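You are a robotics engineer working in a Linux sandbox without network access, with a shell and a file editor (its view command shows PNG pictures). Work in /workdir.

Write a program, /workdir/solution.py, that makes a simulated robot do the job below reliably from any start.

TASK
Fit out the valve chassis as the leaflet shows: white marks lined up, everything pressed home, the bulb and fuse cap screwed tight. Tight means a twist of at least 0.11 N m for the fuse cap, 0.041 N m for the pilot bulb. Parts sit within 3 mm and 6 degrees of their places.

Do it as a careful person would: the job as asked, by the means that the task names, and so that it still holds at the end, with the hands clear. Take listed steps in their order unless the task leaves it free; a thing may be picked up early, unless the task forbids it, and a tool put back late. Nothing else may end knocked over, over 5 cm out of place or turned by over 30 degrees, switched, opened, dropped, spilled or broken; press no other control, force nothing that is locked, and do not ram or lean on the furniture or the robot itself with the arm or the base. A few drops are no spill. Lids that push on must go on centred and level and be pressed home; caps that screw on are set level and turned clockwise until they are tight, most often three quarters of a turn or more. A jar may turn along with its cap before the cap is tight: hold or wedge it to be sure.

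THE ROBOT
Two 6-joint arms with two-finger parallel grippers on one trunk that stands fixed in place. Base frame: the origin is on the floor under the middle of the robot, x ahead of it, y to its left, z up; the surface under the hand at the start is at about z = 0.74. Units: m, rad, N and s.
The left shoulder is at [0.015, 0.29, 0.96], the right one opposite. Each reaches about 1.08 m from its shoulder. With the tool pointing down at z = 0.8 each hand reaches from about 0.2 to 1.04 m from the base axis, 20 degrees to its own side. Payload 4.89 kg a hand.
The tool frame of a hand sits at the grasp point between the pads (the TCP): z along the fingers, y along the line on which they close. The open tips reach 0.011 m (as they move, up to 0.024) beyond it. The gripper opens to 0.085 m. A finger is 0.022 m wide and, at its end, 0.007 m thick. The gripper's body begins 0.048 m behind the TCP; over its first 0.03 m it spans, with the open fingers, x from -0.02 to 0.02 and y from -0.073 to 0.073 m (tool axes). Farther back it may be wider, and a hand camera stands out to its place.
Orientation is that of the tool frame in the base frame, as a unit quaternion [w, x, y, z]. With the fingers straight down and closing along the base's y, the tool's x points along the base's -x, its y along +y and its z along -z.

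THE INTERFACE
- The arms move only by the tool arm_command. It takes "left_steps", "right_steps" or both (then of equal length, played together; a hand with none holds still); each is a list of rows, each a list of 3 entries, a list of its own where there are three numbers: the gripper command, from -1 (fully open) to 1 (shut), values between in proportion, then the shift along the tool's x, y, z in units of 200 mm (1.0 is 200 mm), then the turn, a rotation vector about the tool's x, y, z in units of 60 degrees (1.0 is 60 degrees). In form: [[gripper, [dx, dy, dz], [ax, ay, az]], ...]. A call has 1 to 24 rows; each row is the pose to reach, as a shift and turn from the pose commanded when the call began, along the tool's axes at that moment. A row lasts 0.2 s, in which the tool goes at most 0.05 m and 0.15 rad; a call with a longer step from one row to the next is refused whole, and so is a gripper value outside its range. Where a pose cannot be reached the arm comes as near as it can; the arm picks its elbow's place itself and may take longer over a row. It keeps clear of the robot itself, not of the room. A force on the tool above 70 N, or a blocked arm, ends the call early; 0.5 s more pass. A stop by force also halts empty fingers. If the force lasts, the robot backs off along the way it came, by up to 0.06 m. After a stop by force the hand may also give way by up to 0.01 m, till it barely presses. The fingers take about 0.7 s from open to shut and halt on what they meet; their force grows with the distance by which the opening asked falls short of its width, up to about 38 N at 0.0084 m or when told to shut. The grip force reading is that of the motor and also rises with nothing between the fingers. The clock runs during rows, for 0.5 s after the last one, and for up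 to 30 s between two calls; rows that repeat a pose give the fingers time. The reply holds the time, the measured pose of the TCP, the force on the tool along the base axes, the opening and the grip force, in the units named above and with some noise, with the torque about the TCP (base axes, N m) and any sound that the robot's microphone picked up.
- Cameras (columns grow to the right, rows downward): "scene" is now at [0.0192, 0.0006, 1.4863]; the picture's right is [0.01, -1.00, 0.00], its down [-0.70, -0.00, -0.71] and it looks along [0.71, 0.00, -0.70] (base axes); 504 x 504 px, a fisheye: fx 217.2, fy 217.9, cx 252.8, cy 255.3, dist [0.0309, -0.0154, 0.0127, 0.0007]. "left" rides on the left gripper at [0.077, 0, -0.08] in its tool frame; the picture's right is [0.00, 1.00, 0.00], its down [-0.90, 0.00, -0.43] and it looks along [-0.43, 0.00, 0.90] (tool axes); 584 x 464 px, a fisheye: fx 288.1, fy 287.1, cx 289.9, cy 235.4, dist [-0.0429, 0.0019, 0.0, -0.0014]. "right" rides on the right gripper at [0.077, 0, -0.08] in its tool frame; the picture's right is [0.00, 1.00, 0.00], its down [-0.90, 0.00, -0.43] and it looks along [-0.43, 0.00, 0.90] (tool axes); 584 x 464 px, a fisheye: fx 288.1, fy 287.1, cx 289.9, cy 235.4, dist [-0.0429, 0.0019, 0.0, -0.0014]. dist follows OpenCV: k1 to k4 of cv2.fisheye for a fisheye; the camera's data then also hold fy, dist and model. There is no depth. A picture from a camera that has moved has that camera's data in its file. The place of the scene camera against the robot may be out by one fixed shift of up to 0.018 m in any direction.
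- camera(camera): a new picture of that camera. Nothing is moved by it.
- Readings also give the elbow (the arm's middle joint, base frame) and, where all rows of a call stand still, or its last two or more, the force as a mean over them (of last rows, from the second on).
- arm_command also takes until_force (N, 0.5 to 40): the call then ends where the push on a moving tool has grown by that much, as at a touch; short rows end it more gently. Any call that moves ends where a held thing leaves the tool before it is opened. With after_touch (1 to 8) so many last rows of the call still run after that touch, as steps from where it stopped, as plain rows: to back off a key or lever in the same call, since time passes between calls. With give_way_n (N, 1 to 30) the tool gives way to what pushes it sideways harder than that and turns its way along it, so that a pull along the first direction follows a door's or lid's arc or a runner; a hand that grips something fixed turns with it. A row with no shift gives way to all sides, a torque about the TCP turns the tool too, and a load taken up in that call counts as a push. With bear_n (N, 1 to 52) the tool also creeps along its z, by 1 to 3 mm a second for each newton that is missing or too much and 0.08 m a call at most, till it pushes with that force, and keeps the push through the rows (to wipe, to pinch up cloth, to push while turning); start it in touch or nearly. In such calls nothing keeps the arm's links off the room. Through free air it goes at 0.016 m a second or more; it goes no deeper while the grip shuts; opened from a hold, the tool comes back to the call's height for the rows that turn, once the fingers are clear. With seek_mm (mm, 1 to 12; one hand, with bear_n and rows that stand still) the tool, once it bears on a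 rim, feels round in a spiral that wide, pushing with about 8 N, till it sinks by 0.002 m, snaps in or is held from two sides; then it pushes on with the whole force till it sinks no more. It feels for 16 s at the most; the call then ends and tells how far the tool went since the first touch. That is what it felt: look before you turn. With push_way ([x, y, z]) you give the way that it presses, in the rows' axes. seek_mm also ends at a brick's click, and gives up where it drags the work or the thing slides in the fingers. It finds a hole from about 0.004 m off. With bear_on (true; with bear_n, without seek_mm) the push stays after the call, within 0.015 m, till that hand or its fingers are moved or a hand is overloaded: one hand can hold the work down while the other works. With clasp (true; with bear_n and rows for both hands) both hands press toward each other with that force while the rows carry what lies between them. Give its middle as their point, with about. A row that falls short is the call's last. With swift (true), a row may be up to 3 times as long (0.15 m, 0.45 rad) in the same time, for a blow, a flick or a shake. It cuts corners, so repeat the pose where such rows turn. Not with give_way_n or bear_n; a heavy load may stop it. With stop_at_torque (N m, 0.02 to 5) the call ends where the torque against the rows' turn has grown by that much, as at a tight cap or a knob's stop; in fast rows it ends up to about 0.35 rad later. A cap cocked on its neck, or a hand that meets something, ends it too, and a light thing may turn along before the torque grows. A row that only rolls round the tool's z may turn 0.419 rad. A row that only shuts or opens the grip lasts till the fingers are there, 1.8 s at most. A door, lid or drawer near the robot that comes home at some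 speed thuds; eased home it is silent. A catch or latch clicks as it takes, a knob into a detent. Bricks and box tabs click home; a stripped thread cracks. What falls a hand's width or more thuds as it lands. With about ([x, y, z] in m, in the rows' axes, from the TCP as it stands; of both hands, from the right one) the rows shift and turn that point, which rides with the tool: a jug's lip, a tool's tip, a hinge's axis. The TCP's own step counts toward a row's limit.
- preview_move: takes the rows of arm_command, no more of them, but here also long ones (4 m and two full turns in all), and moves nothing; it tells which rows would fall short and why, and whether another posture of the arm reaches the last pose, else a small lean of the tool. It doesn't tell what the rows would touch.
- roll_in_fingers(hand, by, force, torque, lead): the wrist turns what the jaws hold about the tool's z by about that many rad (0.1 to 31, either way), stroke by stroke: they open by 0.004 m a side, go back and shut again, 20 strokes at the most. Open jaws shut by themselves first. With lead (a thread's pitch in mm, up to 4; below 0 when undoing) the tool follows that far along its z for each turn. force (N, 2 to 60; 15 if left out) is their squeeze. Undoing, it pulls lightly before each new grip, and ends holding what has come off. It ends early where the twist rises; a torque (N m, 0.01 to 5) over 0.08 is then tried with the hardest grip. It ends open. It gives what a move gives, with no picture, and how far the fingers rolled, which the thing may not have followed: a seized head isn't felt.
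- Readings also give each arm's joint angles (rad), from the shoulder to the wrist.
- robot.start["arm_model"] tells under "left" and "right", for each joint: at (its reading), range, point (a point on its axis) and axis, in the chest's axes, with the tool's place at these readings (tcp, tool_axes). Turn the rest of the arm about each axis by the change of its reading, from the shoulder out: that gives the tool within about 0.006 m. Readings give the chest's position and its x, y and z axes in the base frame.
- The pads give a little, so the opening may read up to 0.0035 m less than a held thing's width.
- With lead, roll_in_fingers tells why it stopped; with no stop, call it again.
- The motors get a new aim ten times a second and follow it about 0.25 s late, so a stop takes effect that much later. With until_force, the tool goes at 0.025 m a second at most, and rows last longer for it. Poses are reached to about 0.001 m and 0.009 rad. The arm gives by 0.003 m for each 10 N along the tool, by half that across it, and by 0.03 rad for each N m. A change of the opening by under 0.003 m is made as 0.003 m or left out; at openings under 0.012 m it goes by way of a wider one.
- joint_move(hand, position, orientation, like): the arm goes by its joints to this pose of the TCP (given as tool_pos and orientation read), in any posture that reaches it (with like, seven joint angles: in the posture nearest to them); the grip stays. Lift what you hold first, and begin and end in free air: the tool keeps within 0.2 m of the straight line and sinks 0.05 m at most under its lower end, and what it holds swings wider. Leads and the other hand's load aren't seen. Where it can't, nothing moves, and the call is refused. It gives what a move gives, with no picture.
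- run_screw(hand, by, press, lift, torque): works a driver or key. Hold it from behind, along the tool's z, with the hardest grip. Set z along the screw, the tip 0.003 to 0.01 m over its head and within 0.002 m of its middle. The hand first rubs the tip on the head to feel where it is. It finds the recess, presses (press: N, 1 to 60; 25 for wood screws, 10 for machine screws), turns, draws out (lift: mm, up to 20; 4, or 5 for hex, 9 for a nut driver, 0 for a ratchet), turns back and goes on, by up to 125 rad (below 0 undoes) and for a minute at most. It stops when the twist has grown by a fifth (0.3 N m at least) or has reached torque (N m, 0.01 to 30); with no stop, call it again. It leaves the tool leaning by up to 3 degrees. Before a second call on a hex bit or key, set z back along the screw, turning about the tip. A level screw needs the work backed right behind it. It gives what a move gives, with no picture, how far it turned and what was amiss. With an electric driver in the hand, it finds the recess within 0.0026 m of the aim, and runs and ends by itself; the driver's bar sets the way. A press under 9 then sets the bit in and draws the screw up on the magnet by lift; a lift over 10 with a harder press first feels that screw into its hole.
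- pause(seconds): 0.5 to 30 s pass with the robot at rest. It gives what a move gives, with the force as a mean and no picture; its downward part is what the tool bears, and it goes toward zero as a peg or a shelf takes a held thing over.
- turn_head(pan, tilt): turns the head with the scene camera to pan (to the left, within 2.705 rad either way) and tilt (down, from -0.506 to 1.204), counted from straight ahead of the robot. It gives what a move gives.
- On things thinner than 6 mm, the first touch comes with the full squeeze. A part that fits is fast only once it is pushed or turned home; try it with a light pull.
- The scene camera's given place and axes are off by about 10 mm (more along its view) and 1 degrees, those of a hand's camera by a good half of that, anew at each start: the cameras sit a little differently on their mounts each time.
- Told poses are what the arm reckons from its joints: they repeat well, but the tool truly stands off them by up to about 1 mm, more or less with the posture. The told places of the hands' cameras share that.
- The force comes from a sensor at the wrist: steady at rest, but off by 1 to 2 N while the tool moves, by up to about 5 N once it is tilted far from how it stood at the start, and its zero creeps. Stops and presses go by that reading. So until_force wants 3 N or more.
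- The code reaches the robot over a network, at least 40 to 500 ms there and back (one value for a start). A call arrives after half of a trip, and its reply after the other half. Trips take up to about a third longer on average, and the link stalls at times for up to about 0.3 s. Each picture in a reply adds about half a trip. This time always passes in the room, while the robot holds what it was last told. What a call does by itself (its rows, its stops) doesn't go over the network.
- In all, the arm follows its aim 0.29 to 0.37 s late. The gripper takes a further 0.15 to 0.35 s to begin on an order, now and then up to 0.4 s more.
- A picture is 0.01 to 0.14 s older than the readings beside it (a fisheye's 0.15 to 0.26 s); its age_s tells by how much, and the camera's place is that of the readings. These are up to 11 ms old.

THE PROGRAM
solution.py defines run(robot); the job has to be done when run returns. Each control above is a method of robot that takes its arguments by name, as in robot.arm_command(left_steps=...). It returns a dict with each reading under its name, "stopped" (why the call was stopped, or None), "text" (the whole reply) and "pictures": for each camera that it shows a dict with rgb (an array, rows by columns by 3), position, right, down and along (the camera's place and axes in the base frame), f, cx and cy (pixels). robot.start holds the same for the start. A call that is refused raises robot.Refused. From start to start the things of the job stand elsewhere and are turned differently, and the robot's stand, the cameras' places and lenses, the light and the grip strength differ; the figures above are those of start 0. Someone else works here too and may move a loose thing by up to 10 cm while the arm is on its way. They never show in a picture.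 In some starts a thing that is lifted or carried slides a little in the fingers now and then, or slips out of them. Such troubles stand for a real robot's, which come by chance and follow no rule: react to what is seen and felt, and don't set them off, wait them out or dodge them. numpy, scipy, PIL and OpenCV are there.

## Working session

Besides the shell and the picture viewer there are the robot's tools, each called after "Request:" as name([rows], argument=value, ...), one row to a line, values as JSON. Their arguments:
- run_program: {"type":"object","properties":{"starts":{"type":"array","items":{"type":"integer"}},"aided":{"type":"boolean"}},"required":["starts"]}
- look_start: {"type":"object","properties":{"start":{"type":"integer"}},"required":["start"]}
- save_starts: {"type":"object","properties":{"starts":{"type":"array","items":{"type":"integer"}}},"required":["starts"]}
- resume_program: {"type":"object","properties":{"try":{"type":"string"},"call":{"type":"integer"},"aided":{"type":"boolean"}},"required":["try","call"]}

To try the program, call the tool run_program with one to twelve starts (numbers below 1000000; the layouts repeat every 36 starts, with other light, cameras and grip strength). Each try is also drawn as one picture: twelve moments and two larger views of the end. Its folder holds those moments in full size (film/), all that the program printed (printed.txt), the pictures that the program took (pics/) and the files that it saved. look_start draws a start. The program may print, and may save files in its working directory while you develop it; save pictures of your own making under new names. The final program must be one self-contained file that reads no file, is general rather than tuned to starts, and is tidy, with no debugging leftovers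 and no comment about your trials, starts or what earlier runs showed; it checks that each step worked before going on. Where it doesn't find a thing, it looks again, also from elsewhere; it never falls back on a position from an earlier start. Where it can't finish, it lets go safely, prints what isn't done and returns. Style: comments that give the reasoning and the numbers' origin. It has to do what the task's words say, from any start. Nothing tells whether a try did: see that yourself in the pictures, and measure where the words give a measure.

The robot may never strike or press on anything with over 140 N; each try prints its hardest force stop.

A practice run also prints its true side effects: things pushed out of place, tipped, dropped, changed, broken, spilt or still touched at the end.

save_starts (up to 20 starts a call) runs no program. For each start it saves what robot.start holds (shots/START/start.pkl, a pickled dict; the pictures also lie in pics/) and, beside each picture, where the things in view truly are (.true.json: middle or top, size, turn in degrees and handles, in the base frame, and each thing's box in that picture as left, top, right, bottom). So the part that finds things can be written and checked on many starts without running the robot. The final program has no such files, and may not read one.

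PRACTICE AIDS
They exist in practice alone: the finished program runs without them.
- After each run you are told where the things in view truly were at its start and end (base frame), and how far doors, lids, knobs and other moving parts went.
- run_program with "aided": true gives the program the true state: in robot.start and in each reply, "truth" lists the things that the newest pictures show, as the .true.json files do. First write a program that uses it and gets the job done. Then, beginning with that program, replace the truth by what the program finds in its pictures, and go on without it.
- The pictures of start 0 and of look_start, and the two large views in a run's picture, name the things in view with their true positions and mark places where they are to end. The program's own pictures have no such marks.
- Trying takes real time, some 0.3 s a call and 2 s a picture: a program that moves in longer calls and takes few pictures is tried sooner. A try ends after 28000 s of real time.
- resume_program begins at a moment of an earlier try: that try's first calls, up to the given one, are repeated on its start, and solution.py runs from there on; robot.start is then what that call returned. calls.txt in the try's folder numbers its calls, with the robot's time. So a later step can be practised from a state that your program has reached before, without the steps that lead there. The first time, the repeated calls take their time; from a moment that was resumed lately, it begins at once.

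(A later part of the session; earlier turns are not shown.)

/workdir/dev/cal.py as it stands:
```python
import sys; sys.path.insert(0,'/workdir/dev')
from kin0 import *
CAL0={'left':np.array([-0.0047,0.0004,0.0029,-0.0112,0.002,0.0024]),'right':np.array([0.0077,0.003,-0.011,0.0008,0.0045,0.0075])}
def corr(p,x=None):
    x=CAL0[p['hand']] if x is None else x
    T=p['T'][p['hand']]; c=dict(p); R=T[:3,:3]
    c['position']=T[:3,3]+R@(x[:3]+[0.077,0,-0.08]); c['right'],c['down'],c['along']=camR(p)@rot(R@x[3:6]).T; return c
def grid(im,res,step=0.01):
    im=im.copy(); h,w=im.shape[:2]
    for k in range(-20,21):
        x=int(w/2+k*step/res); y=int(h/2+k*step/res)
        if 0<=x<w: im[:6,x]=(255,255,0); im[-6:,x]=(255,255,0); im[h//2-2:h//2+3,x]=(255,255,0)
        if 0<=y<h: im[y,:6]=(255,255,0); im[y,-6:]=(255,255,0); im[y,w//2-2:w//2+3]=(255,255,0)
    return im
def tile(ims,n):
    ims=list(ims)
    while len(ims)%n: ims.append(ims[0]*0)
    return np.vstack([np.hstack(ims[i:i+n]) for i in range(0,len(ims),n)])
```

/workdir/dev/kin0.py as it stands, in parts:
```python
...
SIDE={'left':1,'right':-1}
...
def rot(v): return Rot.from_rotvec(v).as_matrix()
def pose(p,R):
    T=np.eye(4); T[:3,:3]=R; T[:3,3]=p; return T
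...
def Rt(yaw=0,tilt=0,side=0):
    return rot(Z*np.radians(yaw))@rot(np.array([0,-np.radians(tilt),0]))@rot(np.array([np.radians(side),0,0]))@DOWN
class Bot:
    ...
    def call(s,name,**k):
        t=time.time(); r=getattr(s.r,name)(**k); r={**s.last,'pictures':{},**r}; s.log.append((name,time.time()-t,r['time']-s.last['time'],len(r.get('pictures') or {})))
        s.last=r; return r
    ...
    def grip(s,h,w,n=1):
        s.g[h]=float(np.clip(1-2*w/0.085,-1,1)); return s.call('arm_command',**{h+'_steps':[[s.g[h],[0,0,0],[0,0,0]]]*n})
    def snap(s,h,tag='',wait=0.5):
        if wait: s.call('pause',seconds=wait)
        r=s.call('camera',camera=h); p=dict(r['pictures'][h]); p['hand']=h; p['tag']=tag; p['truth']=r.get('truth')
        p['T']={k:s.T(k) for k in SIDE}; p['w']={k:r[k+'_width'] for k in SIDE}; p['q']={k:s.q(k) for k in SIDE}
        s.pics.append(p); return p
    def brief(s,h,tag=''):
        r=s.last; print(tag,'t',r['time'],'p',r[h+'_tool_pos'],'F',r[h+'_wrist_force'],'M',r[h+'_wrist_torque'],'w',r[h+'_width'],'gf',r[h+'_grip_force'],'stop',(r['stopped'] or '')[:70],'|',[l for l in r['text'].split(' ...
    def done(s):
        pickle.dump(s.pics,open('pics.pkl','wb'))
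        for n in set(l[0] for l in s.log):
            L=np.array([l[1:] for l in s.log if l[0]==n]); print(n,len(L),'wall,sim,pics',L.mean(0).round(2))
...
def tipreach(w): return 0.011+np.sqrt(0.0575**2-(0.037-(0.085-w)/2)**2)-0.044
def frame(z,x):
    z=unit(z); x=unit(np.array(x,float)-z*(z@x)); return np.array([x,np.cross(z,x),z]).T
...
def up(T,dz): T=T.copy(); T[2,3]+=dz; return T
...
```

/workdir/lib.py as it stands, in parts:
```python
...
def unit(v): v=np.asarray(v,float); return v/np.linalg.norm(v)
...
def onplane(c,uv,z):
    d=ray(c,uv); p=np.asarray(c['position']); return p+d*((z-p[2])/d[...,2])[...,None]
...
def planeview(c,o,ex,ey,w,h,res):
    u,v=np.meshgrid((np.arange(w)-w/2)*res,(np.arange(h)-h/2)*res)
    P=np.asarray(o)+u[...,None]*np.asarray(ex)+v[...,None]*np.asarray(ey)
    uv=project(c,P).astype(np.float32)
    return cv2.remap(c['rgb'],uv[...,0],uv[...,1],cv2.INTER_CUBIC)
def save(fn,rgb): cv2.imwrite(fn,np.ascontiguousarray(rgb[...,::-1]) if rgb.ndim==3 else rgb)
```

View /workdir/start0/pics/000_scene.png

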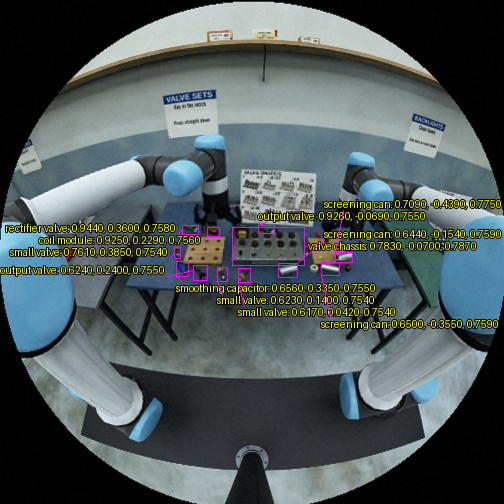

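```bash
cd /workdir; ls tmp pics shots/0 shots/0/pics runs/003_start0/pics; cat shots/0/pics/*scene.true.json | head -c 5000; cat solution.py
```

```text
pics:

runs/003_start0/pics:
000_left.json
000_left.png
000_right.json
000_right.png
000_scene.json
000_scene.png
005_right.json
005_right.png
008_right.json
008_right.png
012_right.json
012_right.png
015_right.json
015_right.png
020_right.json
020_right.png
023_right.json
023_right.png
027_right.json
027_right.png
030_right.json
030_right.png
034_right.json
034_right.png
037_right.json
037_right.png
041_right.json
041_right.png
045_right.json
045_right.png
050_right.json
050_right.png
054_right.json
054_right.png
059_right.json
059_right.png
063_left.json
063_left.png
066_left.json
066_left.png

shots/0:
pics
start.pkl

shots/0/pics:
000_left.json
000_left.png
000_left.true.json
000_right.json
000_right.png
000_right.true.json
000_scene.json
000_scene.png
000_scene.true.json

tmp:
a.png
b.png
cal0.pkl
{"time_s": 0.0, "things": [{"name": "valve chassis", "centre": [0.783, -0.07, 0.787], "size": [0.336, 0.2, 0.095], "yaw": -90.0, "tilt": 0, "foot_top_z": [0.74, 0.835], "box": [232, 227, 304, 265]}, {"name": "long fuse", "centre": [0.707, -0.318, 0.76], "size": [0.006, 0.006, 0.032], "yaw": -90.0, "tilt": 0, "foot_top_z": [0.744, 0.776]}, {"name": "rectifier valve", "centre": [0.944, 0.36, 0.758], "size": [0.039, 0.039, 0.103], "yaw": 177.0, "tilt": 86, "foot_top_z": [0.731, 0.785], "box": [182, 225, 198, 234]}, {"name": "smoothing capacitor", "centre": [0.656, 0.335, 0.755], "size": [0.032, 0.032, 0.084], "yaw": 133.0, "tilt": 90, "foot_top_z": [0.736, 0.775], "box": [176, 261, 188, 276]}, {"name": "output valve", "centre": [0.624, 0.24, 0.755], "size": [0.032, 0.032, 0.095], "yaw": 124.0, "tilt": 91, "foot_top_z": [0.734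, 0.776], "box": [193, 265, 207, 280]}, {"name": "output valve", "centre": [0.926, -0.069, 0.755], "size": [0.032, 0.032, 0.095], "yaw": 142.0, "tilt": 91, "foot_top_z": [0.734, 0.776], "box": [258, 225, 274, 233]}, {"name": "small valve", "centre": [0.761, 0.385, 0.754], "size": [0.029, 0.029, 0.076], "yaw": -72.0, "tilt": 92, "foot_top_z": [0.735, 0.773], "box": [174, 247, 180, 258]}, {"name": "small valve", "centre": [0.623, 0.14, 0.754], "size": [0.029, 0.029, 0.076], "yaw": -70.0, "tilt": 92, "foot_top_z": [0.735, 0.773], "box": [217, 267, 227, 281]}, {"name": "small valve", "centre": [0.617, 0.042, 0.754], "size": [0.029, 0.029, 0.076], "yaw": 48.0, "tilt": 92, "foot_top_z": [0.735, 0.773], "box": [238, 268, 250, 282]}, {"name": "coil module", "centre": [0.925, 0.229, 0.756], "size": [0.032, 0.032, 0.076], "yaw": 70.0, "tilt": 90, "foot_top_z": [0.74, 0.772], "box": [207, 227, 219, 236]}, {"name": "coil module", "centre": [0.932, 0.096, 0.756], "size": [0.032, 0.032, 0.076], "yaw": 123.0, "tilt": 90, "foot_top_z": [0.74, 0.772]}, {"name": "screening can", "centre": [0.644, -0.154, 0.759], "size": [0.038, 0.038, 0.081], "yaw": -68.0, "tilt": 90, "foot_top_z": [0.74, 0.778], "box": [278, 263, 297, 277]}, {"name": "screening can", "centre": [0.65, -0.355, 0.759], "size": [0.038, 0.038, 0.081], "yaw": 72.0, "tilt": 90, "foot_top_z": [0.74, 0.778], "box": [321, 262, 339, 275]}, {"name": "screening can", "centre": [0.709, -0.439, 0.775], "size": [0.038, 0.038, 0.081], "yaw": -14.0, "tilt": 90, "foot_top_z": [0.756, 0.794], "box": [335, 252, 352, 262]}, {"name": "pilot bulb", "centre": [0.756, -0.265, 0.746], "size": [0.012, 0.012, 0.027], "yaw": -2.0, "tilt": 90, "foot_top_z": [0.74, 0.752]}, {"name": "fuse cap", "centre": [0.926, -0.123, 0.75], "size": [0.02, 0.02, 0.021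], "yaw": -156.0, "tilt": 0, "foot_top_z": [0.74, 0.761]}]}import sys; sys.path.insert(0,'/workdir/dev')
from cal import *
def run(robot):
    b=Bot(robot); h='right'
    C=pose([0.78,-0.07,0.9],Rt()); b.jm(h,C)
    def go(T,hold=0,tag=''):
        nonlocal C
        b.call('arm_command',right_steps=b.rows(h,T,hold=hold,T0=C)); C=T
        print(tag,((b.T(h)-T)[:3,3]*1000).round(1),np.degrees(Rot.from_matrix(b.T(h)[:3,:3]@T[:3,:3].T).as_rotvec()).round(2))
    print(((b.T(h)-C)[:3,3]*1000).round(1))
    for i in range(4): go(C,tag='stay')
    for i in range(6): go(up(C,0.01*(-1)**i),tag='z10')
    for i in range(6): go(shift(C,[0.0003,0,0]),tag='x.3')
    for i in range(4): go(shift(C,[0.1*(-1)**i,0.05*(-1)**i,0]),tag='big')
    for i in range(3): go(roll(C,40),tag='roll')
    for i in range(3): go(up(C,-0.003),hold=2,tag='z3')
```

```bash
cd /workdir; cat > /tmp/v.py <<'E'
import sys; sys.path.insert(0,'/workdir/dev')
from cal import *
P=pickle.load(open('runs/006_start0/pics.pkl','rb'))
for i,p in enumerate(P): print(i,p['hand'],p['tag'],np.round(p['position'],2),np.round(p['along'],2))
save('tmp/a.png',tile([P[i]['rgb'] for i in (2,3,6,7,12,17)],3))
E
python /tmp/v.py
```

```text
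0 left start [0.47 0.11 1.14] [ 0.43 -0.   -0.9 ]
1 right start [ 0.49 -0.3   1.1 ] [ 0.43 -0.   -0.9 ]
2 left survey [0.58 0.35 1.02] [ 0.27  0.   -0.96]
3 right survey [ 0.58 -0.49  1.02] [ 0.27  0.   -0.96]
4 left survey [0.71 0.39 1.02] [ 0.35 -0.   -0.94]
5 right survey [ 0.71 -0.53  1.02] [ 0.35 -0.01 -0.94]
6 left survey [0.86 0.35 1.02] [ 0.43  0.   -0.9 ]
7 right survey [ 0.86 -0.49  1.02] [ 0.43  0.01 -0.9 ]
8 left survey [0.85 0.21 1.02] [ 0.39  0.   -0.92]
9 right survey [ 0.85 -0.32  1.02] [ 0.37 -0.   -0.93]
10 left survey [0.58 0.14 1.02] [ 0.27 -0.   -0.96]
11 right survey [ 0.58 -0.28  1.02] [ 0.26  0.   -0.96]
12 left chassis [ 0.78 -0.07  0.99] [ 0.71  0.   -0.7 ]
13 left chassis [ 0.67 -0.05  1.01] [ 0.43 -0.   -0.9 ]
14 left chassis [ 0.76 -0.13  1.01] [-0.08  0.42 -0.9 ]
15 left chassis [ 0.81 -0.09  1.01] [-0.38  0.21 -0.9 ]
16 left chassis [ 0.62 -0.02  0.94] [ 0.65 -0.   -0.76]
17 right chassis [ 0.82 -0.07  1.01] [ 0.51 -0.   -0.86]
18 right chassis [ 0.67 -0.09  1.01] [ 0.43  0.   -0.9 ]
19 right chassis [ 0.76 -0.17  1.01] [-0.08  0.42 -0.9 ]
20 right chassis [ 0.82 -0.07  1.01] [-0.41 -0.08 -0.91]
21 right chassis [ 0.82 -0.07  1.01] [-0.41 -0.08 -0.91]
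22 right settled [ 0.82 -0.07  1.01] [-0.41 -0.08 -0.91]
23 scene scene [0.02 0.   1.49] [ 0.71  0.   -0.7 ]
```

View /workdir/tmp/a.png

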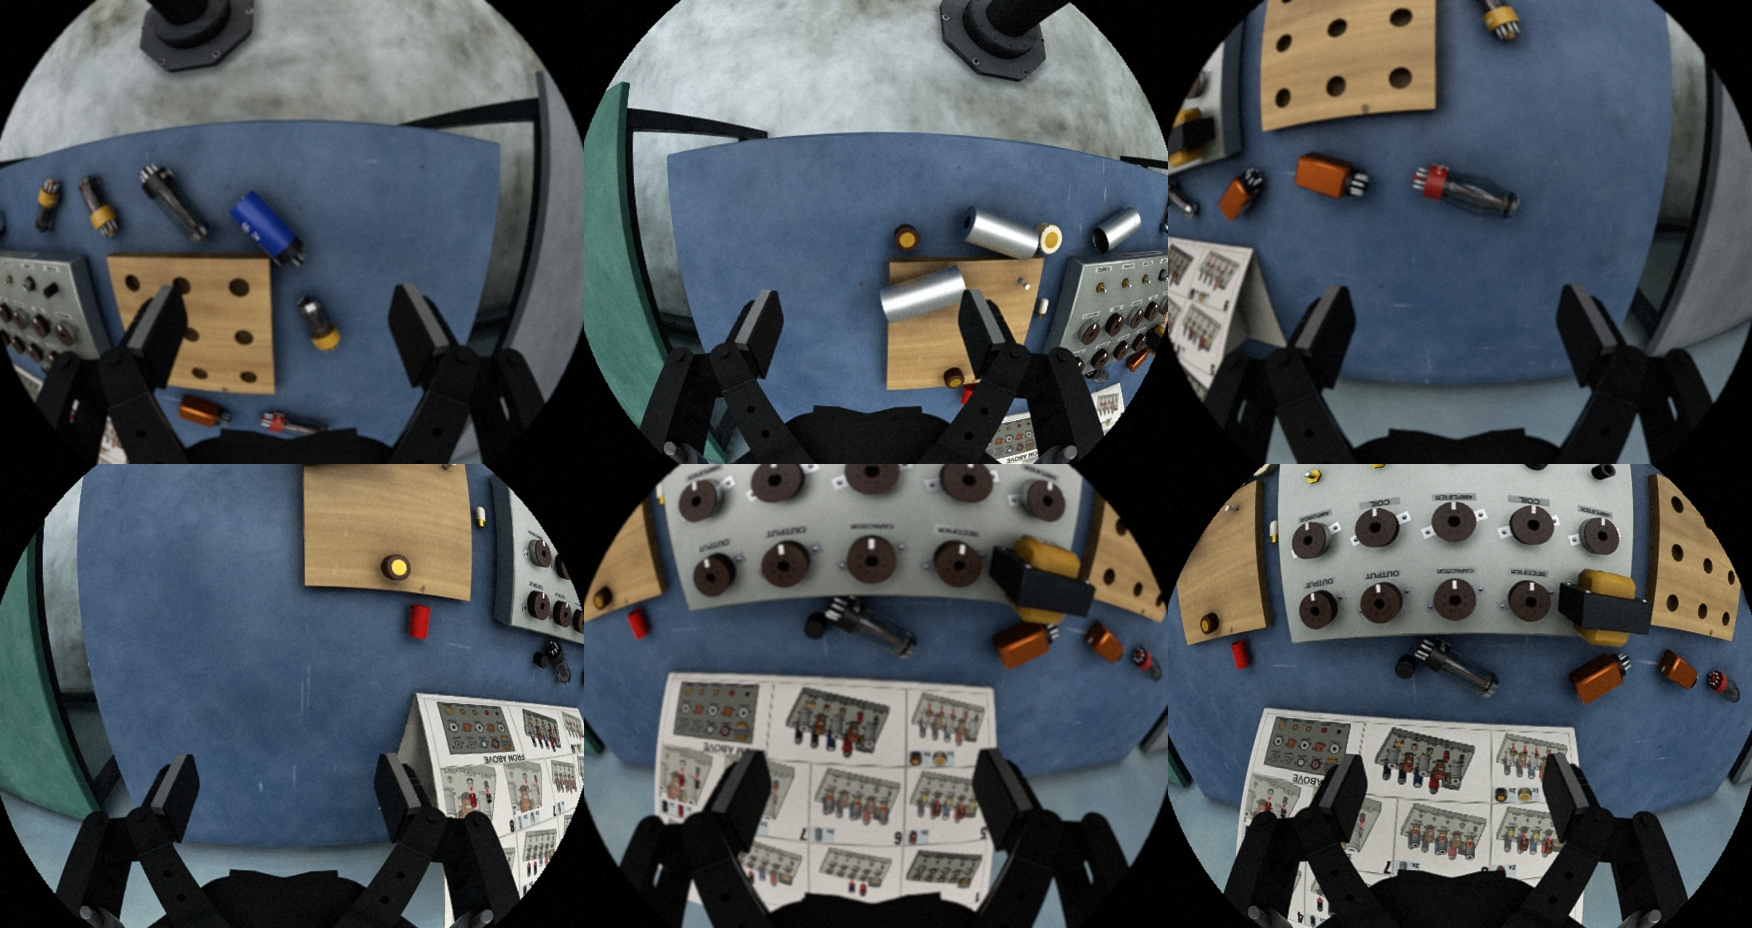

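```bash
cd /workdir; cat > /tmp/v.py <<'E'
import sys; sys.path.insert(0,'/workdir/dev')
from cal import *
import glob
for s in range(10):
    P=pickle.load(open(f'runs/006_start{s}/pics.pkl','rb'))
    seen={}
    for p in P:
        for t in (p['truth'] or []):
            seen[(t['name'],tuple(t['centre']))]=t
    print(s,len(seen),[ (k[0],k[1],t['yaw'],t['tilt'],t['size'][1:]) for k,t in seen.items() if s==0 and not any(w in k[0] for w in ('valve','coil','capac'))], sorted(set(k[0] for k in seen))if s==0 else '')
P=pickle.load(open('runs/005_start0/pics.pkl','rb'))
for i,p in enumerate(P): print(i,p['hand'],p['tag'],np.round(p['position'],2),np.round(p['along'],2))
E
python /tmp/v.py
```

```text
0 17 [('long fuse', (0.707, -0.318, 0.76), -90.0, 0, [0.006, 0.032]), ('screening can', (0.644, -0.154, 0.759), -68.0, 90, [0.038, 0.081]), ('screening can', (0.65, -0.355, 0.759), 72.0, 90, [0.038, 0.081]), ('screening can', (0.709, -0.439, 0.775), -14.0, 90, [0.038, 0.081]), ('pilot bulb', (0.756, -0.265, 0.746), -2.0, 90, [0.012, 0.027]), ('fuse cap', (0.926, -0.123, 0.75), -156.0, 0, [0.02, 0.021]), ('bulb hood', (0.896, -0.35, 0.75), 179.0, 90, [0.021, 0.034])] ['bulb hood', 'coil module', 'fuse cap', 'long fuse', 'output valve', 'pilot bulb', 'rectifier valve', 'screening can', 'small valve', 'smoothing capacitor', 'valve chassis']
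1 17 [] 
2 17 [] 
3 18 [] 
4 17 [] 
5 17 [] 
6 17 [] 
7 18 [] 
8 17 [] 
9 18 [] 
0 right chassis [ 0.71 -0.07  1.  ] [ 0.43 -0.   -0.9 ]
1 right chassis [ 0.74 -0.14  1.  ] [ 0.22  0.37 -0.9 ]
2 right chassis [ 0.82 -0.14  1.  ] [-0.22  0.37 -0.9 ]
3 right chassis [ 0.82 -0.    1.  ] [-0.22 -0.37 -0.9 ]
4 right chassis [ 0.74 -0.    1.  ] [ 0.22 -0.38 -0.9 ]
5 right chassis [ 0.68 -0.16  0.96] [ 0.43  0.   -0.9 ]
6 right chassis [ 0.65 -0.07  0.92] [ 0.77 -0.   -0.64]
7 right chassis [0.68 0.   0.96] [ 0.43 -0.   -0.9 ]
8 right chassis [ 0.68 -0.1   0.95] [ 0.43  0.38 -0.82]
9 right chassis [ 0.68 -0.04  0.95] [ 0.43 -0.38 -0.82]
10 right chassis [ 0.65 -0.16  0.9 ] [ 0.58 -0.   -0.82]
11 right chassis [ 0.65 -0.07  0.9 ] [ 0.58 -0.   -0.82]
12 right small [ 0.64 -0.3   0.91] [ 0.43 -0.   -0.9 ]
13 right small [ 0.61 -0.3   0.85] [ 0.87 -0.   -0.49]
14 right small [ 0.69 -0.39  0.88] [ 0.24  0.67 -0.7 ]
15 right small [ 0.69 -0.21  0.88] [ 0.24 -0.67 -0.7 ]
16 right small [ 0.78 -0.37  0.88] [ 0.58 -0.01 -0.82]
17 left chassis [ 0.69 -0.03  1.  ] [ 0.43 -0.   -0.9 ]
18 left chassis [ 0.72 -0.1   1.  ] [ 0.22  0.37 -0.9 ]
19 left chassis [ 0.8 -0.1  1. ] [-0.21  0.37 -0.9 ]
20 left chassis [0.8  0.04 1.  ] [-0.22 -0.37 -0.9 ]
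21 left chassis [0.72 0.04 1.  ] [ 0.21 -0.38 -0.9 ]
22 left chassis [0.66 0.02 0.93] [ 0.43 -0.   -0.9 ]
23 left chassis [0.62 0.02 0.87] [ 0.87 -0.   -0.5 ]
24 left chassis [0.67 0.1  0.9 ] [ 0.46 -0.55 -0.7 ]
25 left valves [0.82 0.33 0.87] [ 0.71 -0.   -0.7 ]
26 left valves [0.82 0.23 0.87] [ 0.71 -0.   -0.7 ]
27 left valves [0.7  0.23 0.94] [ 0.43 -0.   -0.9 ]
28 left valves [0.58 0.33 0.9 ] [ 0.43  0.   -0.9 ]
29 right hand [ 0.62 -0.05  1.03] [ 0.34  0.94 -0.08]
30 right hand [ 0.62 -0.05  1.03] [ 0.34  0.94 -0.08]
31 right hand [ 0.62 -0.05  1.03] [ 0.34  0.94 -0.08]
32 right hand [ 0.62 -0.05  1.03] [ 0.34  0.94 -0.08]
33 right hand [ 0.62 -0.05  1.03] [ 0.34  0.94 -0.08]
34 right hand [ 0.62 -0.05  1.03] [ 0.34  0.94 -0.08]
```

```bash
cd /workdir; cat > /tmp/v.py <<'E'
import sys; sys.path.insert(0,'/workdir/dev')
from cal import *
P=pickle.load(open('runs/005_start0/pics.pkl','rb'))
def look(p,tgt,fov=0.06,n=400,upv=Z):
    c=corr(p); d=unit(np.array(tgt)-c['position']); ex=unit(np.cross(d,upv)); ey=np.cross(d,ex)
    return grid(planeview(c,tgt,ex,ey,n,n,fov/n),fov/n)
def ch(u,v,z): return np.array([0.783+v,-0.07-u,0.78+z])
ims=[look(P[10],ch(124,-66,10)/1 if 0 else ch(.124,-.066,.01)),look(P[10],ch(.062,-.066,.01)),look(P[11],ch(0,-.066,.01)),look(P[11],ch(-.068,-.066,.01)),
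look(P[23],ch(-.128,-.066,.01)),look(P[23],ch(-.068,-.066,.01)),look(P[7],ch(-.128,-.066,.01)),look(P[7],ch(-.068,-.066,.01)),
look(P[13],(0.707,-0.318,0.76)),look(P[15],(0.756,-0.265,0.746)),look(P[16],(0.896,-0.35,0.75)),look(P[10],ch(.124,0,.01))]
save('tmp/a.png',tile(ims,4))
E
python /tmp/v.py
```

```text
(no output)
```

View /workdir/tmp/a.png

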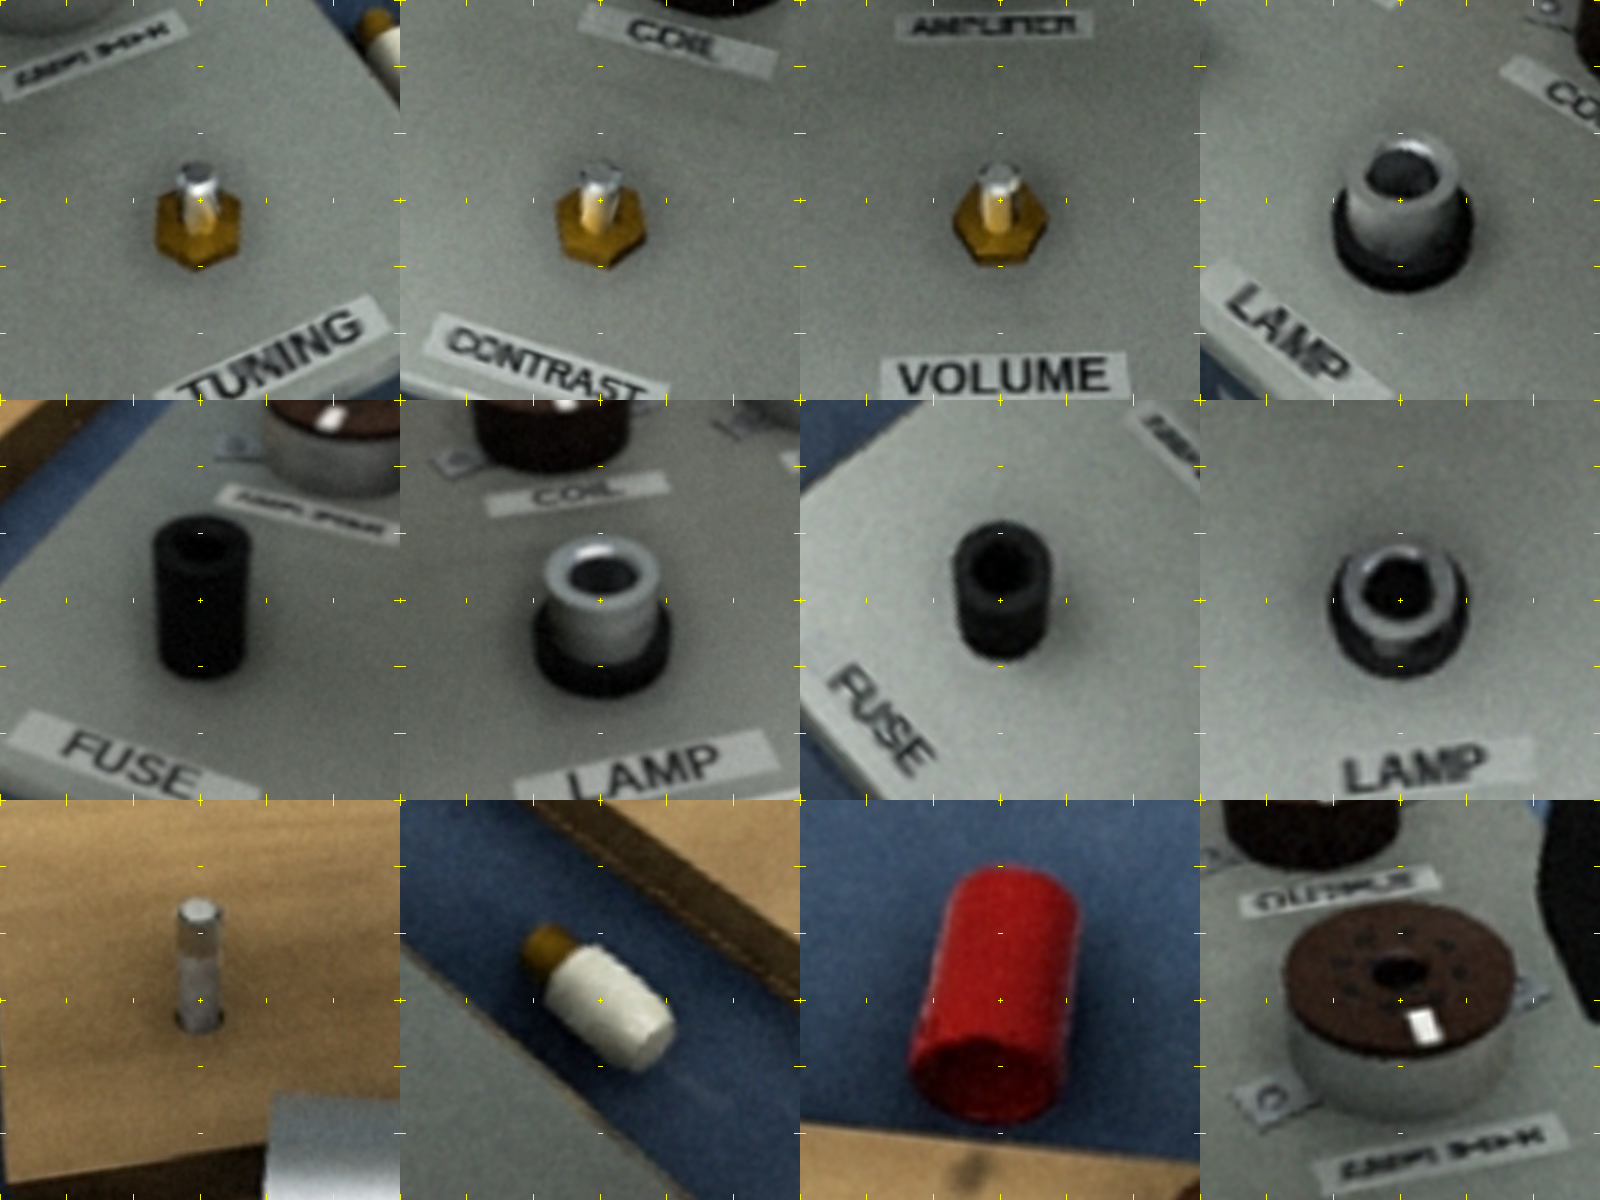

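```bash
cd /workdir; cat > /tmp/v.py <<'E'
import sys; sys.path.insert(0,'/workdir/dev')
from cal import *
P=pickle.load(open('runs/006_start0/pics.pkl','rb'))
print(onplane(corr(P[3]),[906-584,239],0.758),onplane(corr(P[3]),[1050-584,239],0.758),onplane(corr(P[7]),[399,567-464],0.774))
S=[(-62,66),(0,66),(62,66),(124,66),(-124,0),(0,0),(124,0),(-62,0),(62,0),(-128,-66),(-68,-66),(0,-66),(62,-66),(124,-66)]
for s in range(20):
    t=json.load(open(f'shots/{s}/pics/000_scene.true.json'))['things']; c=[x for x in t if x['name']=='valve chassis'][0]
    y=np.radians(c['yaw']); eu=np.array([np.cos(y),np.sin(y)]); ev=np.array([-eu[1],eu[0]])
    pts=[np.array(c['centre'][:2])+eu*u/1e3+ev*v/1e3 for u,v in S]
    d=lambda p,s:np.hypot(p[0]-0.06,p[1]-0.42*s)
    f=lambda p:{(1,1):'B',(1,0):'l',(0,1):'r',(0,0):'-'}[(int(d(p,1)<0.9),int(d(p,-1)<0.9))]
    print(s,c['centre'][:2],c['yaw'],c['foot_top_z'],''.join(f(p) for p in pts),'%.2f'%max(min(d(p,1),d(p,-1)) for p in pts),' '.join(x['name'].split()[0][:3]+x['name'].split()[1][:1]+':'+f(x['centre']) for x in t if x is not c))
E
python /tmp/v.py
```

```text
[ 0.65585456 -0.45621944  0.758     ] [ 0.65775778 -0.28419122  0.758     ] [ 0.84257078 -0.38530896  0.774     ]
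0 [0.783, -0.07] -90.0 [0.74, 0.835] BrrrBBrBrBBBBB 0.89 lonf:r recv:l smoc:l outv:B outv:- smav:l smav:B smav:B coim:l coim:- scrc:B scrc:r scrc:r pilb:r fusc:-
1 [0.831, -0.121] -90.0 [0.74, 0.835] -rrrBrrrrBBBrr 0.91 lonf:r recv:l smoc:l outv:B outv:- smav:l smav:B smav:- coim:- coim:- scrc:r scrc:r scrc:- pilb:r fusc:r
2 [0.783, -0.02] -90.0 [0.74, 0.835] lrrrBBrBBBBBBB 0.88 lonf:r recv:- smoc:B outv:l outv:l smav:- smav:B smav:B coim:- coim:B scrc:r scrc:r scrc:r pilb:B fusc:r
3 [0.68, 0.024] 180.0 [0.74, 0.835] BBBBBBBBBlBBBB 0.84 lonf:B recv:l smoc:B outv:l outv:l smav:B smav:l smav:l coim:l coim:l scrc:B scrc:r scrc:B pilb:- fusc:r
4 [0.683, -0.07] -90.0 [0.74, 0.835] BBBrBBBBBBBBBB 0.80 lonf:B recv:l smoc:B outv:l outv:B smav:l smav:r smav:B coim:l coim:l scrc:r scrc:r scrc:r pilb:r fusc:B
5 [0.733, 0.03] -90.0 [0.74, 0.835] BBBrBBBBBBBBBB 0.84 lonf:B recv:l smoc:l outv:B outv:l smav:l smav:l smav:B coim:B coim:l scrc:B scrc:B scrc:B pilb:r fusc:r
6 [0.748, -0.007] -105.0 [0.74, 0.835] BBBrBBBBBBBBBB 0.86 lonf:r recv:l smoc:l outv:B outv:- smav:l smav:l smav:l coim:l coim:- scrc:r scrc:B scrc:r pilb:r fusc:r
7 [0.733, -0.12] -90.0 [0.74, 0.835] BrrrBBrBrBBBBB 0.82 lonf:r recv:- smoc:l outv:l outv:B smav:l smav:l smav:B coim:l coim:B scrc:r scrc:r scrc:r pilb:r fusc:r
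8 [0.66, -0.067] -100.0 [0.74, 0.835] BBBBBBBBBBBBBB 0.79 lonf:r recv:l smoc:B outv:l outv:B smav:l smav:B smav:l coim:l coim:B scrc:r scrc:r scrc:r pilb:B fusc:r
9 [0.783, -0.12] -90.0 [0.74, 0.835] rrrrBrrBrBBBBr 0.87 lonf:r recv:B smoc:l outv:- outv:l smav:- smav:l smav:B coim:l coim:l scrc:r scrc:r scrc:r pilb:r fusc:r
10 [0.733, -0.02] -90.0 [0.74, 0.835] BBBrBBBBBBBBBB 0.84 lonf:r recv:l smoc:l outv:B outv:l smav:l smav:l smav:B coim:- coim:B scrc:r scrc:r scrc:r pilb:B fusc:r
11 [0.633, 0.03] -90.0 [0.74, 0.835] BBBBBBBBBBBBBB 0.75 lonf:B recv:l smoc:B outv:l outv:l smav:l smav:B smav:B coim:l coim:l scrc:r scrc:B scrc:r pilb:B fusc:r
12 [0.683, -0.02] -90.0 [0.74, 0.835] BBBBBBBBBBBBBB 0.80 lonf:B recv:l smoc:B outv:l outv:l smav:l smav:B smav:l coim:B coim:l scrc:r scrc:B scrc:B pilb:r fusc:r
13 [0.733, -0.12] -90.0 [0.74, 0.835] BrrrBBrBrBBBBB 0.82 lonf:r recv:B smoc:- outv:l outv:l smav:B smav:B smav:l coim:B coim:l scrc:- scrc:r scrc:r pilb:r fusc:r
14 [0.761, -0.053] -177.0 [0.74, 0.835] rBBB-BBBB-BBBB 0.92 lonf:r recv:l smoc:l outv:B outv:l smav:l smav:B smav:l coim:- coim:l scrc:r scrc:r scrc:r pilb:r fusc:r
15 [0.733, -0.07] -90.0 [0.74, 0.835] BBrrBBrBBBBBBB 0.85 lonf:r recv:B smoc:B outv:l outv:r smav:l smav:l smav:B coim:B coim:l scrc:r scrc:r scrc:r pilb:B fusc:r
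16 [0.64, -0.002] -81.0 [0.74, 0.835] BBBBBBBBBBBBBB 0.77 lonf:B recv:l smoc:l outv:l outv:B smav:B smav:B smav:l coim:l coim:B scrc:r scrc:r scrc:r pilb:B fusc:r
17 [0.733, 0.03] -90.0 [0.74, 0.835] BBBrBBBBBBBBBB 0.84 lonf:B recv:- smoc:- outv:l outv:l smav:l smav:B smav:l coim:B coim:l scrc:B scrc:r scrc:B pilb:- fusc:B
18 [0.833, 0.03] -90.0 [0.74, 0.835] ----lBrlBlBBBB 0.93 lonf:r recv:- smoc:l outv:l outv:B smav:B smav:- smav:l coim:l coim:l scrc:r scrc:r scrc:B fusc:r bulh:r
19 [0.76, -0.02] -100.0 [0.74, 0.835] BBrrBBBBBBBBBB 0.87 lonf:r recv:- smoc:l outv:l outv:- smav:l smav:l smav:l coim:l coim:l scrc:r scrc:r scrc:r pilb:r bulh:r
```

```bash
cd /workdir; cat > dev/exp.py <<'E'
import sys; sys.path.insert(0,'/workdir/dev')
from cal import *
class B2(Bot):
    def __init__(s,robot):
        super().__init__(robot); s.C={h:s.T(h) for h in SIDE}
    def jm(s,h,T,br=1):
        r=super().jm(h,T,br)
        if r: s.C[h]=T
        return r
    def lin(s,h,T,step=0.045,astep=0.14,hold=0,**k):
        while True:
            rows=s.rows(h,T,step,astep,hold,T0=s.C[h])
            r=s.call('arm_command',**{h+'_steps':rows[:24]},**k)
            if r['stopped'] or 'bear_n' in k: s.C[h]=s.T(h); return r
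            if len(rows)<=24+hold: s.C[h]=T; return r
            s.C[h]=s.C[h]@pose(np.array(rows[23][1])*0.2,rot(np.array(rows[23][2])*np.radians(60)))
    def still(s,h,n=3,**k):
        r=s.call('arm_command',**{h+'_steps':[[s.g[h],[0,0,0],[0,0,0]]]*n},**k); s.C[h]=s.T(h); return r
    def do(s,name,h,**k):
        r=s.call(name,hand=h,**k); s.C[h]=s.T(h); s.g[h]=float(np.clip(1-2*r[h+'_width']/0.085,-1,1)); return r
def ch(u,v,z): return np.array([0.783+v,-0.07-u,0.78+z])
def top_pick(b,h,p,w,ztip,yaw=0,tilt=0,squeeze=None):
    T=pose([p[0],p[1],ztip+tipreach(w)],Rt(yaw,tilt)); b.jm(h,up(T,0.13)); b.grip(h,w+0.014); b.lin(h,up(T,0.025)); b.lin(h,T,step=0.01,hold=1); b.grip(h,0 if squeeze is None else w-squeeze); b.brief(h,'shut'); b.lin(h,up(T,0.13),step=0.03)
def show(b,h,tag,under=True):
    o='left' if h=='right' else 'right'; s=SIDE[h]
    b.jm(h,pose([0.62,0,1.0],frame([0,-s,-1],[0,s*0.0-s,1.])));T=b.T(h); tip=(T@[0,0,0.03,1])[:3]
    for d in ([0,-s*1,-0.55],[0,-s*1,0.5]) if under else ([0,-s*1,0.5],):
        d=unit(d); cam=tip+d*0.115; b.jm(o,pose(cam-frame(-d,Z)@[0.077,0,-0.08]+0*d,frame(-d,Z))); b.snap(o,tag)
    b.jm(o,pose([0.5,-s*0.4,1.05],Rt()))
def fit(b,h,p,z0,z1,yaw=0,seek=4,bear=25,tag=''):
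    T=pose([p[0],p[1],z0],Rt(yaw)); b.jm(h,up(T,0.1)); b.lin(h,T,hold=2); b.snap(h,tag,0)
    b.lin(h,up(T,z1-z0),step=0.003,until_force=4); b.brief(h,tag+' touch')
    if seek: b.still(h,bear_n=bear,seek_mm=seek); b.brief(h,tag+' seek')
def leave(b,h,w):
    b.grip(h,w+0.012); b.lin(h,up(b.C[h],0.03),hold=2); b.snap(h,'left',0); b.lin(h,up(b.C[h],0.1))
E
cat > solution.py <<'E'
import sys; sys.path.insert(0,'/workdir/dev')
from exp import *
def run(robot):
    b=B2(robot); h='right'
    b.jm('left',pose([0.5,0.4,1.05],Rt()))
    try:
        top_pick(b,h,(0.656,-0.456),0.024,0.746,yaw=90); show(b,h,'knob')
        fit(b,h,ch(0,-.066,0),0.83,0.80,tag='knob'); b.still(h,n=10,bear_n=45); b.brief(h,'45'); leave(b,h,0.024)
        top_pick(b,h,(0.658,-0.284),0.034,0.746,yaw=75); show(b,h,'tuning')
        fit(b,h,ch(.124,-.066,0),0.83,0.80,tag='tuning'); b.still(h,n=10,bear_n=45); b.brief(h,'45'); leave(b,h,0.034)
        top_pick(b,h,(0.707,-0.318),0.006,0.766,yaw=0); show(b,h,'fuse',False)
        fit(b,h,ch(-.128,-.066,0),0.86,0.82,tag='fuse',seek=0)
    finally: b.done()
E
```

```text
(no output)
```

Request:
run_program(starts=[0], aided=true)

```text
start 0: the program ran to its end; ended at 147 s after 64 calls; force stops 0; side effects: wj fuse is still touched; picture: runs/012_start0/film.png
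truly, at the start (base frame, m): valve chassis middle [0.783, -0.07, 0.787], turned -90.0 degrees; long fuse middle [0.707, -0.318, 0.76], turned -90.0 degrees; rectifier valve middle [0.944, 0.36, 0.758], turned 177.0 degrees; smoothing capacitor middle [0.656, 0.335, 0.755], turned 133.0 degrees; output valve middle [0.624, 0.24, 0.755], turned 124.0 degrees; output valve middle [0.926, -0.069, 0.755], turned 142.0 degrees; small valve middle [0.761, 0.385, 0.754], turned -72.0 degrees; small valve middle [0.623, 0.14, 0.754], turned -70.0 degrees; small valve middle [0.617, 0.042, 0.754], turned 48.0 degrees; coil module middle [0.925, 0.229, 0.756], turned 70.0 degrees; coil module middle [0.932, 0.096, 0.756], turned 123.0 degrees; screening can middle [0.644, -0.154, 0.759], turned -68.0 degrees; screening can middle [0.65, -0.355, 0.759], turned 72.0 degrees; screening can middle [0.709, -0.439, 0.775], turned -14.0 degrees; pilot bulb middle [0.756, -0.265, 0.746], turned -2.0 degrees; fuse cap middle [0.926, -0.123, 0.75], turned -156.0 degrees
truly, at the end (base frame, m): valve chassis middle [0.783, -0.07, 0.787], turned -90.0 degrees; long fuse middle [0.721, 0.058, 0.817], turned -86.0 degrees; rectifier valve middle [0.944, 0.36, 0.758], turned 177.0 degrees; smoothing capacitor middle [0.656, 0.335, 0.755], turned 133.0 degrees; output valve middle [0.624, 0.24, 0.755], turned 124.0 degrees; output valve middle [0.926, -0.069, 0.755], turned 142.0 degrees; small valve middle [0.761, 0.385, 0.754], turned -72.0 degrees; small valve middle [0.623, 0.14, 0.754], turned -70.0 degrees; small valve middle [0.617, 0.043, 0.754], turned 48.0 degrees; coil module middle [0.925, 0.229, 0.756], turned 70.0 degrees; coil module middle [0.932, 0.096, 0.756],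 turned 123.0 degrees; screening can middle [0.644, -0.154, 0.759], turned -68.0 degrees; screening can middle [0.637, -0.352, 0.759], turned 164.0 degrees; screening can middle [0.709, -0.437, 0.774], turned 13.0 degrees; fuse cap middle [0.926, -0.123, 0.75], turned -156.0 degrees; bulb hood middle [0.896, -0.35, 0.75], turned 179.0 degrees
shut t 11.5 p [0.6588, -0.4567, 0.7794] F [1.7, 0.5, 19.1] M [0.05, -0.51, -0.03] w 0.0248 gf 37.7 stop  | []
refused it found no way there; nothing moved [ 0.1   1.35  0.    1.06 -0.91  0.51 -1.78]
knob touch t 34.7 p [0.7168, -0.0699, 0.8205] F [-0.1, 0.1, 0.9] M [0.02, 0.0, 0.01] w 0.0 gf 27.9 stop stopped in row 6 (right hand): the force on the tool changed by as muc | []
knob seek t 52.1 p [0.7156, -0.0677, 0.8208] F [-2.7, -4.5, 8.3] M [0.01, -0.04, -0.02] w 0.0 gf 30.5 stop  | ['the right tool went since the first touch: [-0.0016, 0.0023, 0.0001]']
45 t 55.1 p [0.7155, -0.0676, 0.8207] F [-13.1, -8.7, 44.4] M [-0.21, 0.16, -0.01] w 0.0 gf 30.6 stop  | []
shut t 71.0 p [0.659, -0.2837, 0.78] F [-5.1, 1.2, 22.7] M [0.02, -0.45, -0.01] w 0.0323 gf 38.3 stop  | []
refused it found no way there; nothing moved [ 0.1   1.35  0.    1.06 -0.91  0.51 -1.78]
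tuning touch t 93.4 p [0.7169, -0.1936, 0.8204] F [-0.4, -0.4, 1.7] M [0.09, -0.06, 0.02] w 0.0 gf 28.2 stop stopped in row 6 (right hand): the force on the tool changed by as muc | []
tuning seek t 110.9 p [0.7171, -0.1915, 0.8205] F [-3.6, -3.3, 9.3] M [0.06, -0.09, -0.01] w 0.0 gf 30.5 stop  | ['the right tool went since the first touch: [0.0003, 0.0022, 0.0001]']
45 t 113.8 p [0.717, -0.1914, 0.8205] F [-13.1, -3.2, 44.5] M [-0.04, 0.21, -0.03] w 0.0 gf 30.2 stop  | []
shut t 127.5 p [0.7069, -0.3184, 0.7906] F [-0.1, -1.1, 0.9] M [0.18, -0.02, 0.02] w 0.0064 gf 37.0 stop  | []
fuse touch t 147.3 p [0.7173, 0.0582, 0.8477] F [-0.2, -0.4, 1.4] M [0.1, -0.05, 0.01] w 0.0064 gf 36.2 stop stopped in row 7 (right hand): the force on the tool changed by as muc | []
arm_command 31 wall,sim,pics [3.21 2.9  0.  ]
pause 5 wall,sim,pics [1.09 1.28 0.  ]
camera 10 wall,sim,pics [0.9 0.  1. ]
joint_move 16 wall,sim,pics [2.81 3.19 0.  ]
```

View /workdir/runs/012_start0/film.png

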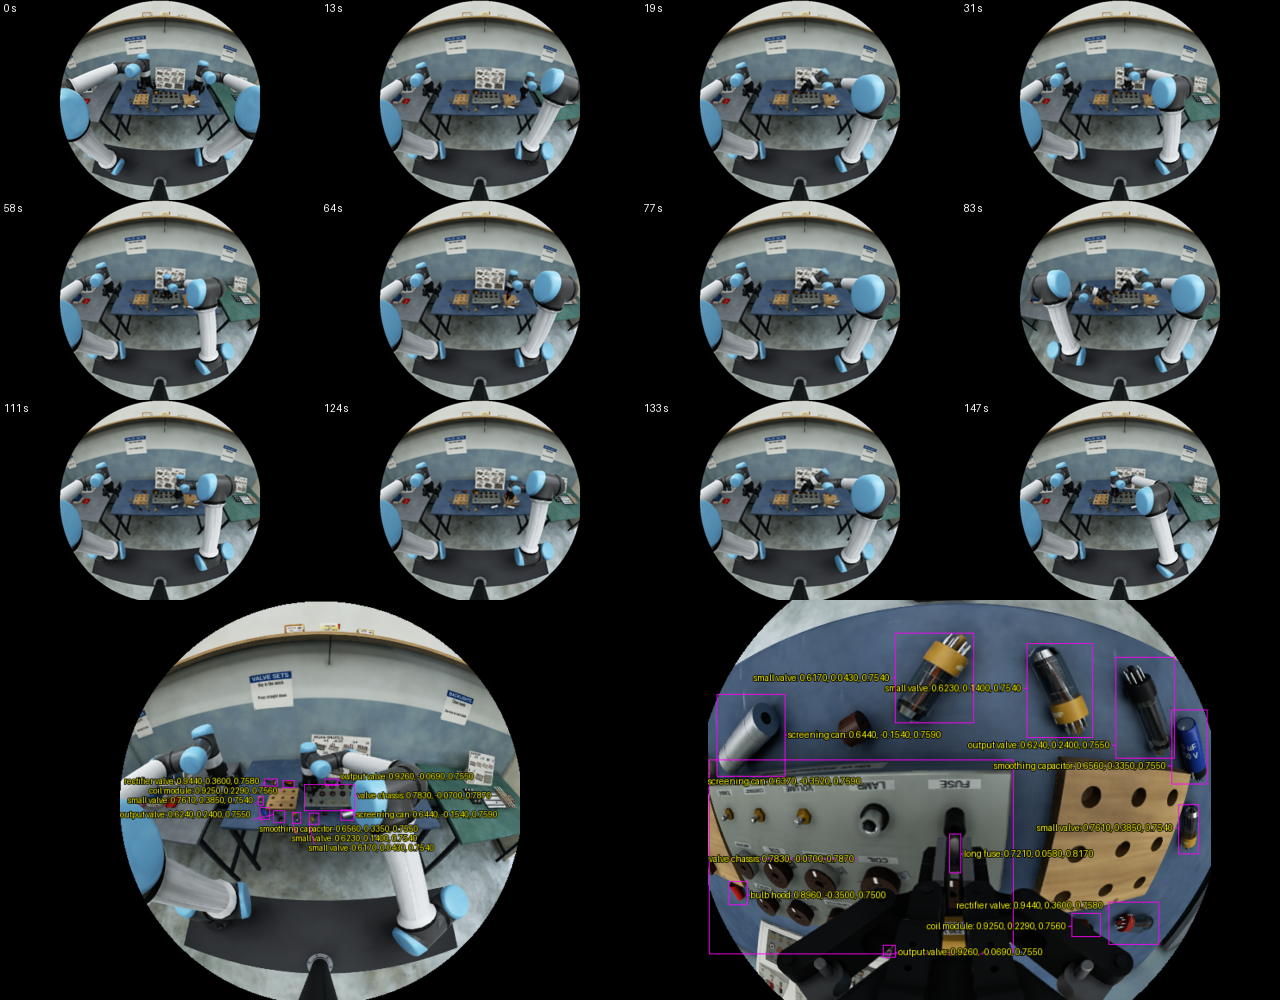

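```bash
cd /workdir; head -c 3000 runs/012_start0/calls.txt; cat > /tmp/v.py <<'E'
import sys; sys.path.insert(0,'/workdir/dev')
from cal import *
P=pickle.load(open(sys.argv[1]+'/pics.pkl','rb'))
for i,p in enumerate(P): print(i,p['hand'],p['tag'],np.round(p['position'],2),np.round(p['along'],2))
save('tmp/a.png',tile([p['rgb'] for p in P[:12]],4))
E
cp /tmp/v.py dev/allpics.py; python dev/allpics.py runs/012_start0
```

```text
1 1.7 s joint_move
2 5.0 s joint_move
3 6.7 s arm_command
4 8.1 s arm_command
5 9.8 s arm_command
6 11.5 s arm_command
7 13.4 s arm_command
8 18.6 s joint_move
9 20.0 s pause
10 20.2 s camera
11 23.4 s joint_move
12 24.7 s pause
13 24.9 s camera
14 28.1 s joint_move
15 30.9 s joint_move
16 32.4 s arm_command
17 32.5 s camera
18 34.7 s arm_command
19 52.1 s arm_command
20 55.1 s arm_command
21 57.6 s arm_command
22 59.1 s arm_command
23 59.3 s camera
24 60.9 s arm_command
25 63.9 s joint_move
26 65.4 s arm_command
27 66.9 s arm_command
28 68.6 s arm_command
29 71.0 s arm_command
30 72.4 s arm_command
31 77.1 s joint_move
32 78.4 s pause
33 78.6 s camera
34 81.8 s joint_move
35 83.0 s pause
36 83.2 s camera
37 86.4 s joint_move
38 89.4 s joint_move
39 91.2 s arm_command
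40 91.5 s camera
41 93.4 s arm_command
42 110.9 s arm_command
43 113.8 s arm_command
44 116.4 s arm_command
45 117.9 s arm_command
46 118.0 s camera
47 119.6 s arm_command
48 120.9 s joint_move
49 122.6 s arm_command
50 124.1 s arm_command
51 125.8 s arm_command
52 127.5 s arm_command
53 129.4 s arm_command
54 132.6 s joint_move
55 135.7 s joint_move
56 136.9 s pause
57 137.1 s camera
58 140.2 s joint_move
59 143.0 s joint_move
60 144.9 s arm_command
61 145.1 s camera
62 147.3 s arm_command
0 left knob [0.42 0.4  1.13] [ 0.43 -0.   -0.9 ]
1 left knob [0.62 0.12 1.03] [-0.   -0.61 -0.79]
2 right knob [ 0.64 -0.07  0.91] [ 0.43  0.   -0.9 ]
3 right left [ 0.64 -0.07  0.91] [ 0.43  0.   -0.9 ]
4 left tuning [0.42 0.4  1.13] [ 0.43 -0.   -0.9 ]
5 left tuning [0.62 0.12 1.03] [-0.   -0.61 -0.79]
6 right tuning [ 0.64 -0.19  0.91] [ 0.43 -0.   -0.9 ]
7 right left [ 0.64 -0.19  0.91] [ 0.43 -0.   -0.9 ]
8 left fuse [0.62 0.12 1.03] [ 0.   -0.61 -0.79]
9 right fuse [0.64 0.06 0.94] [ 0.43 -0.   -0.9 ]
```

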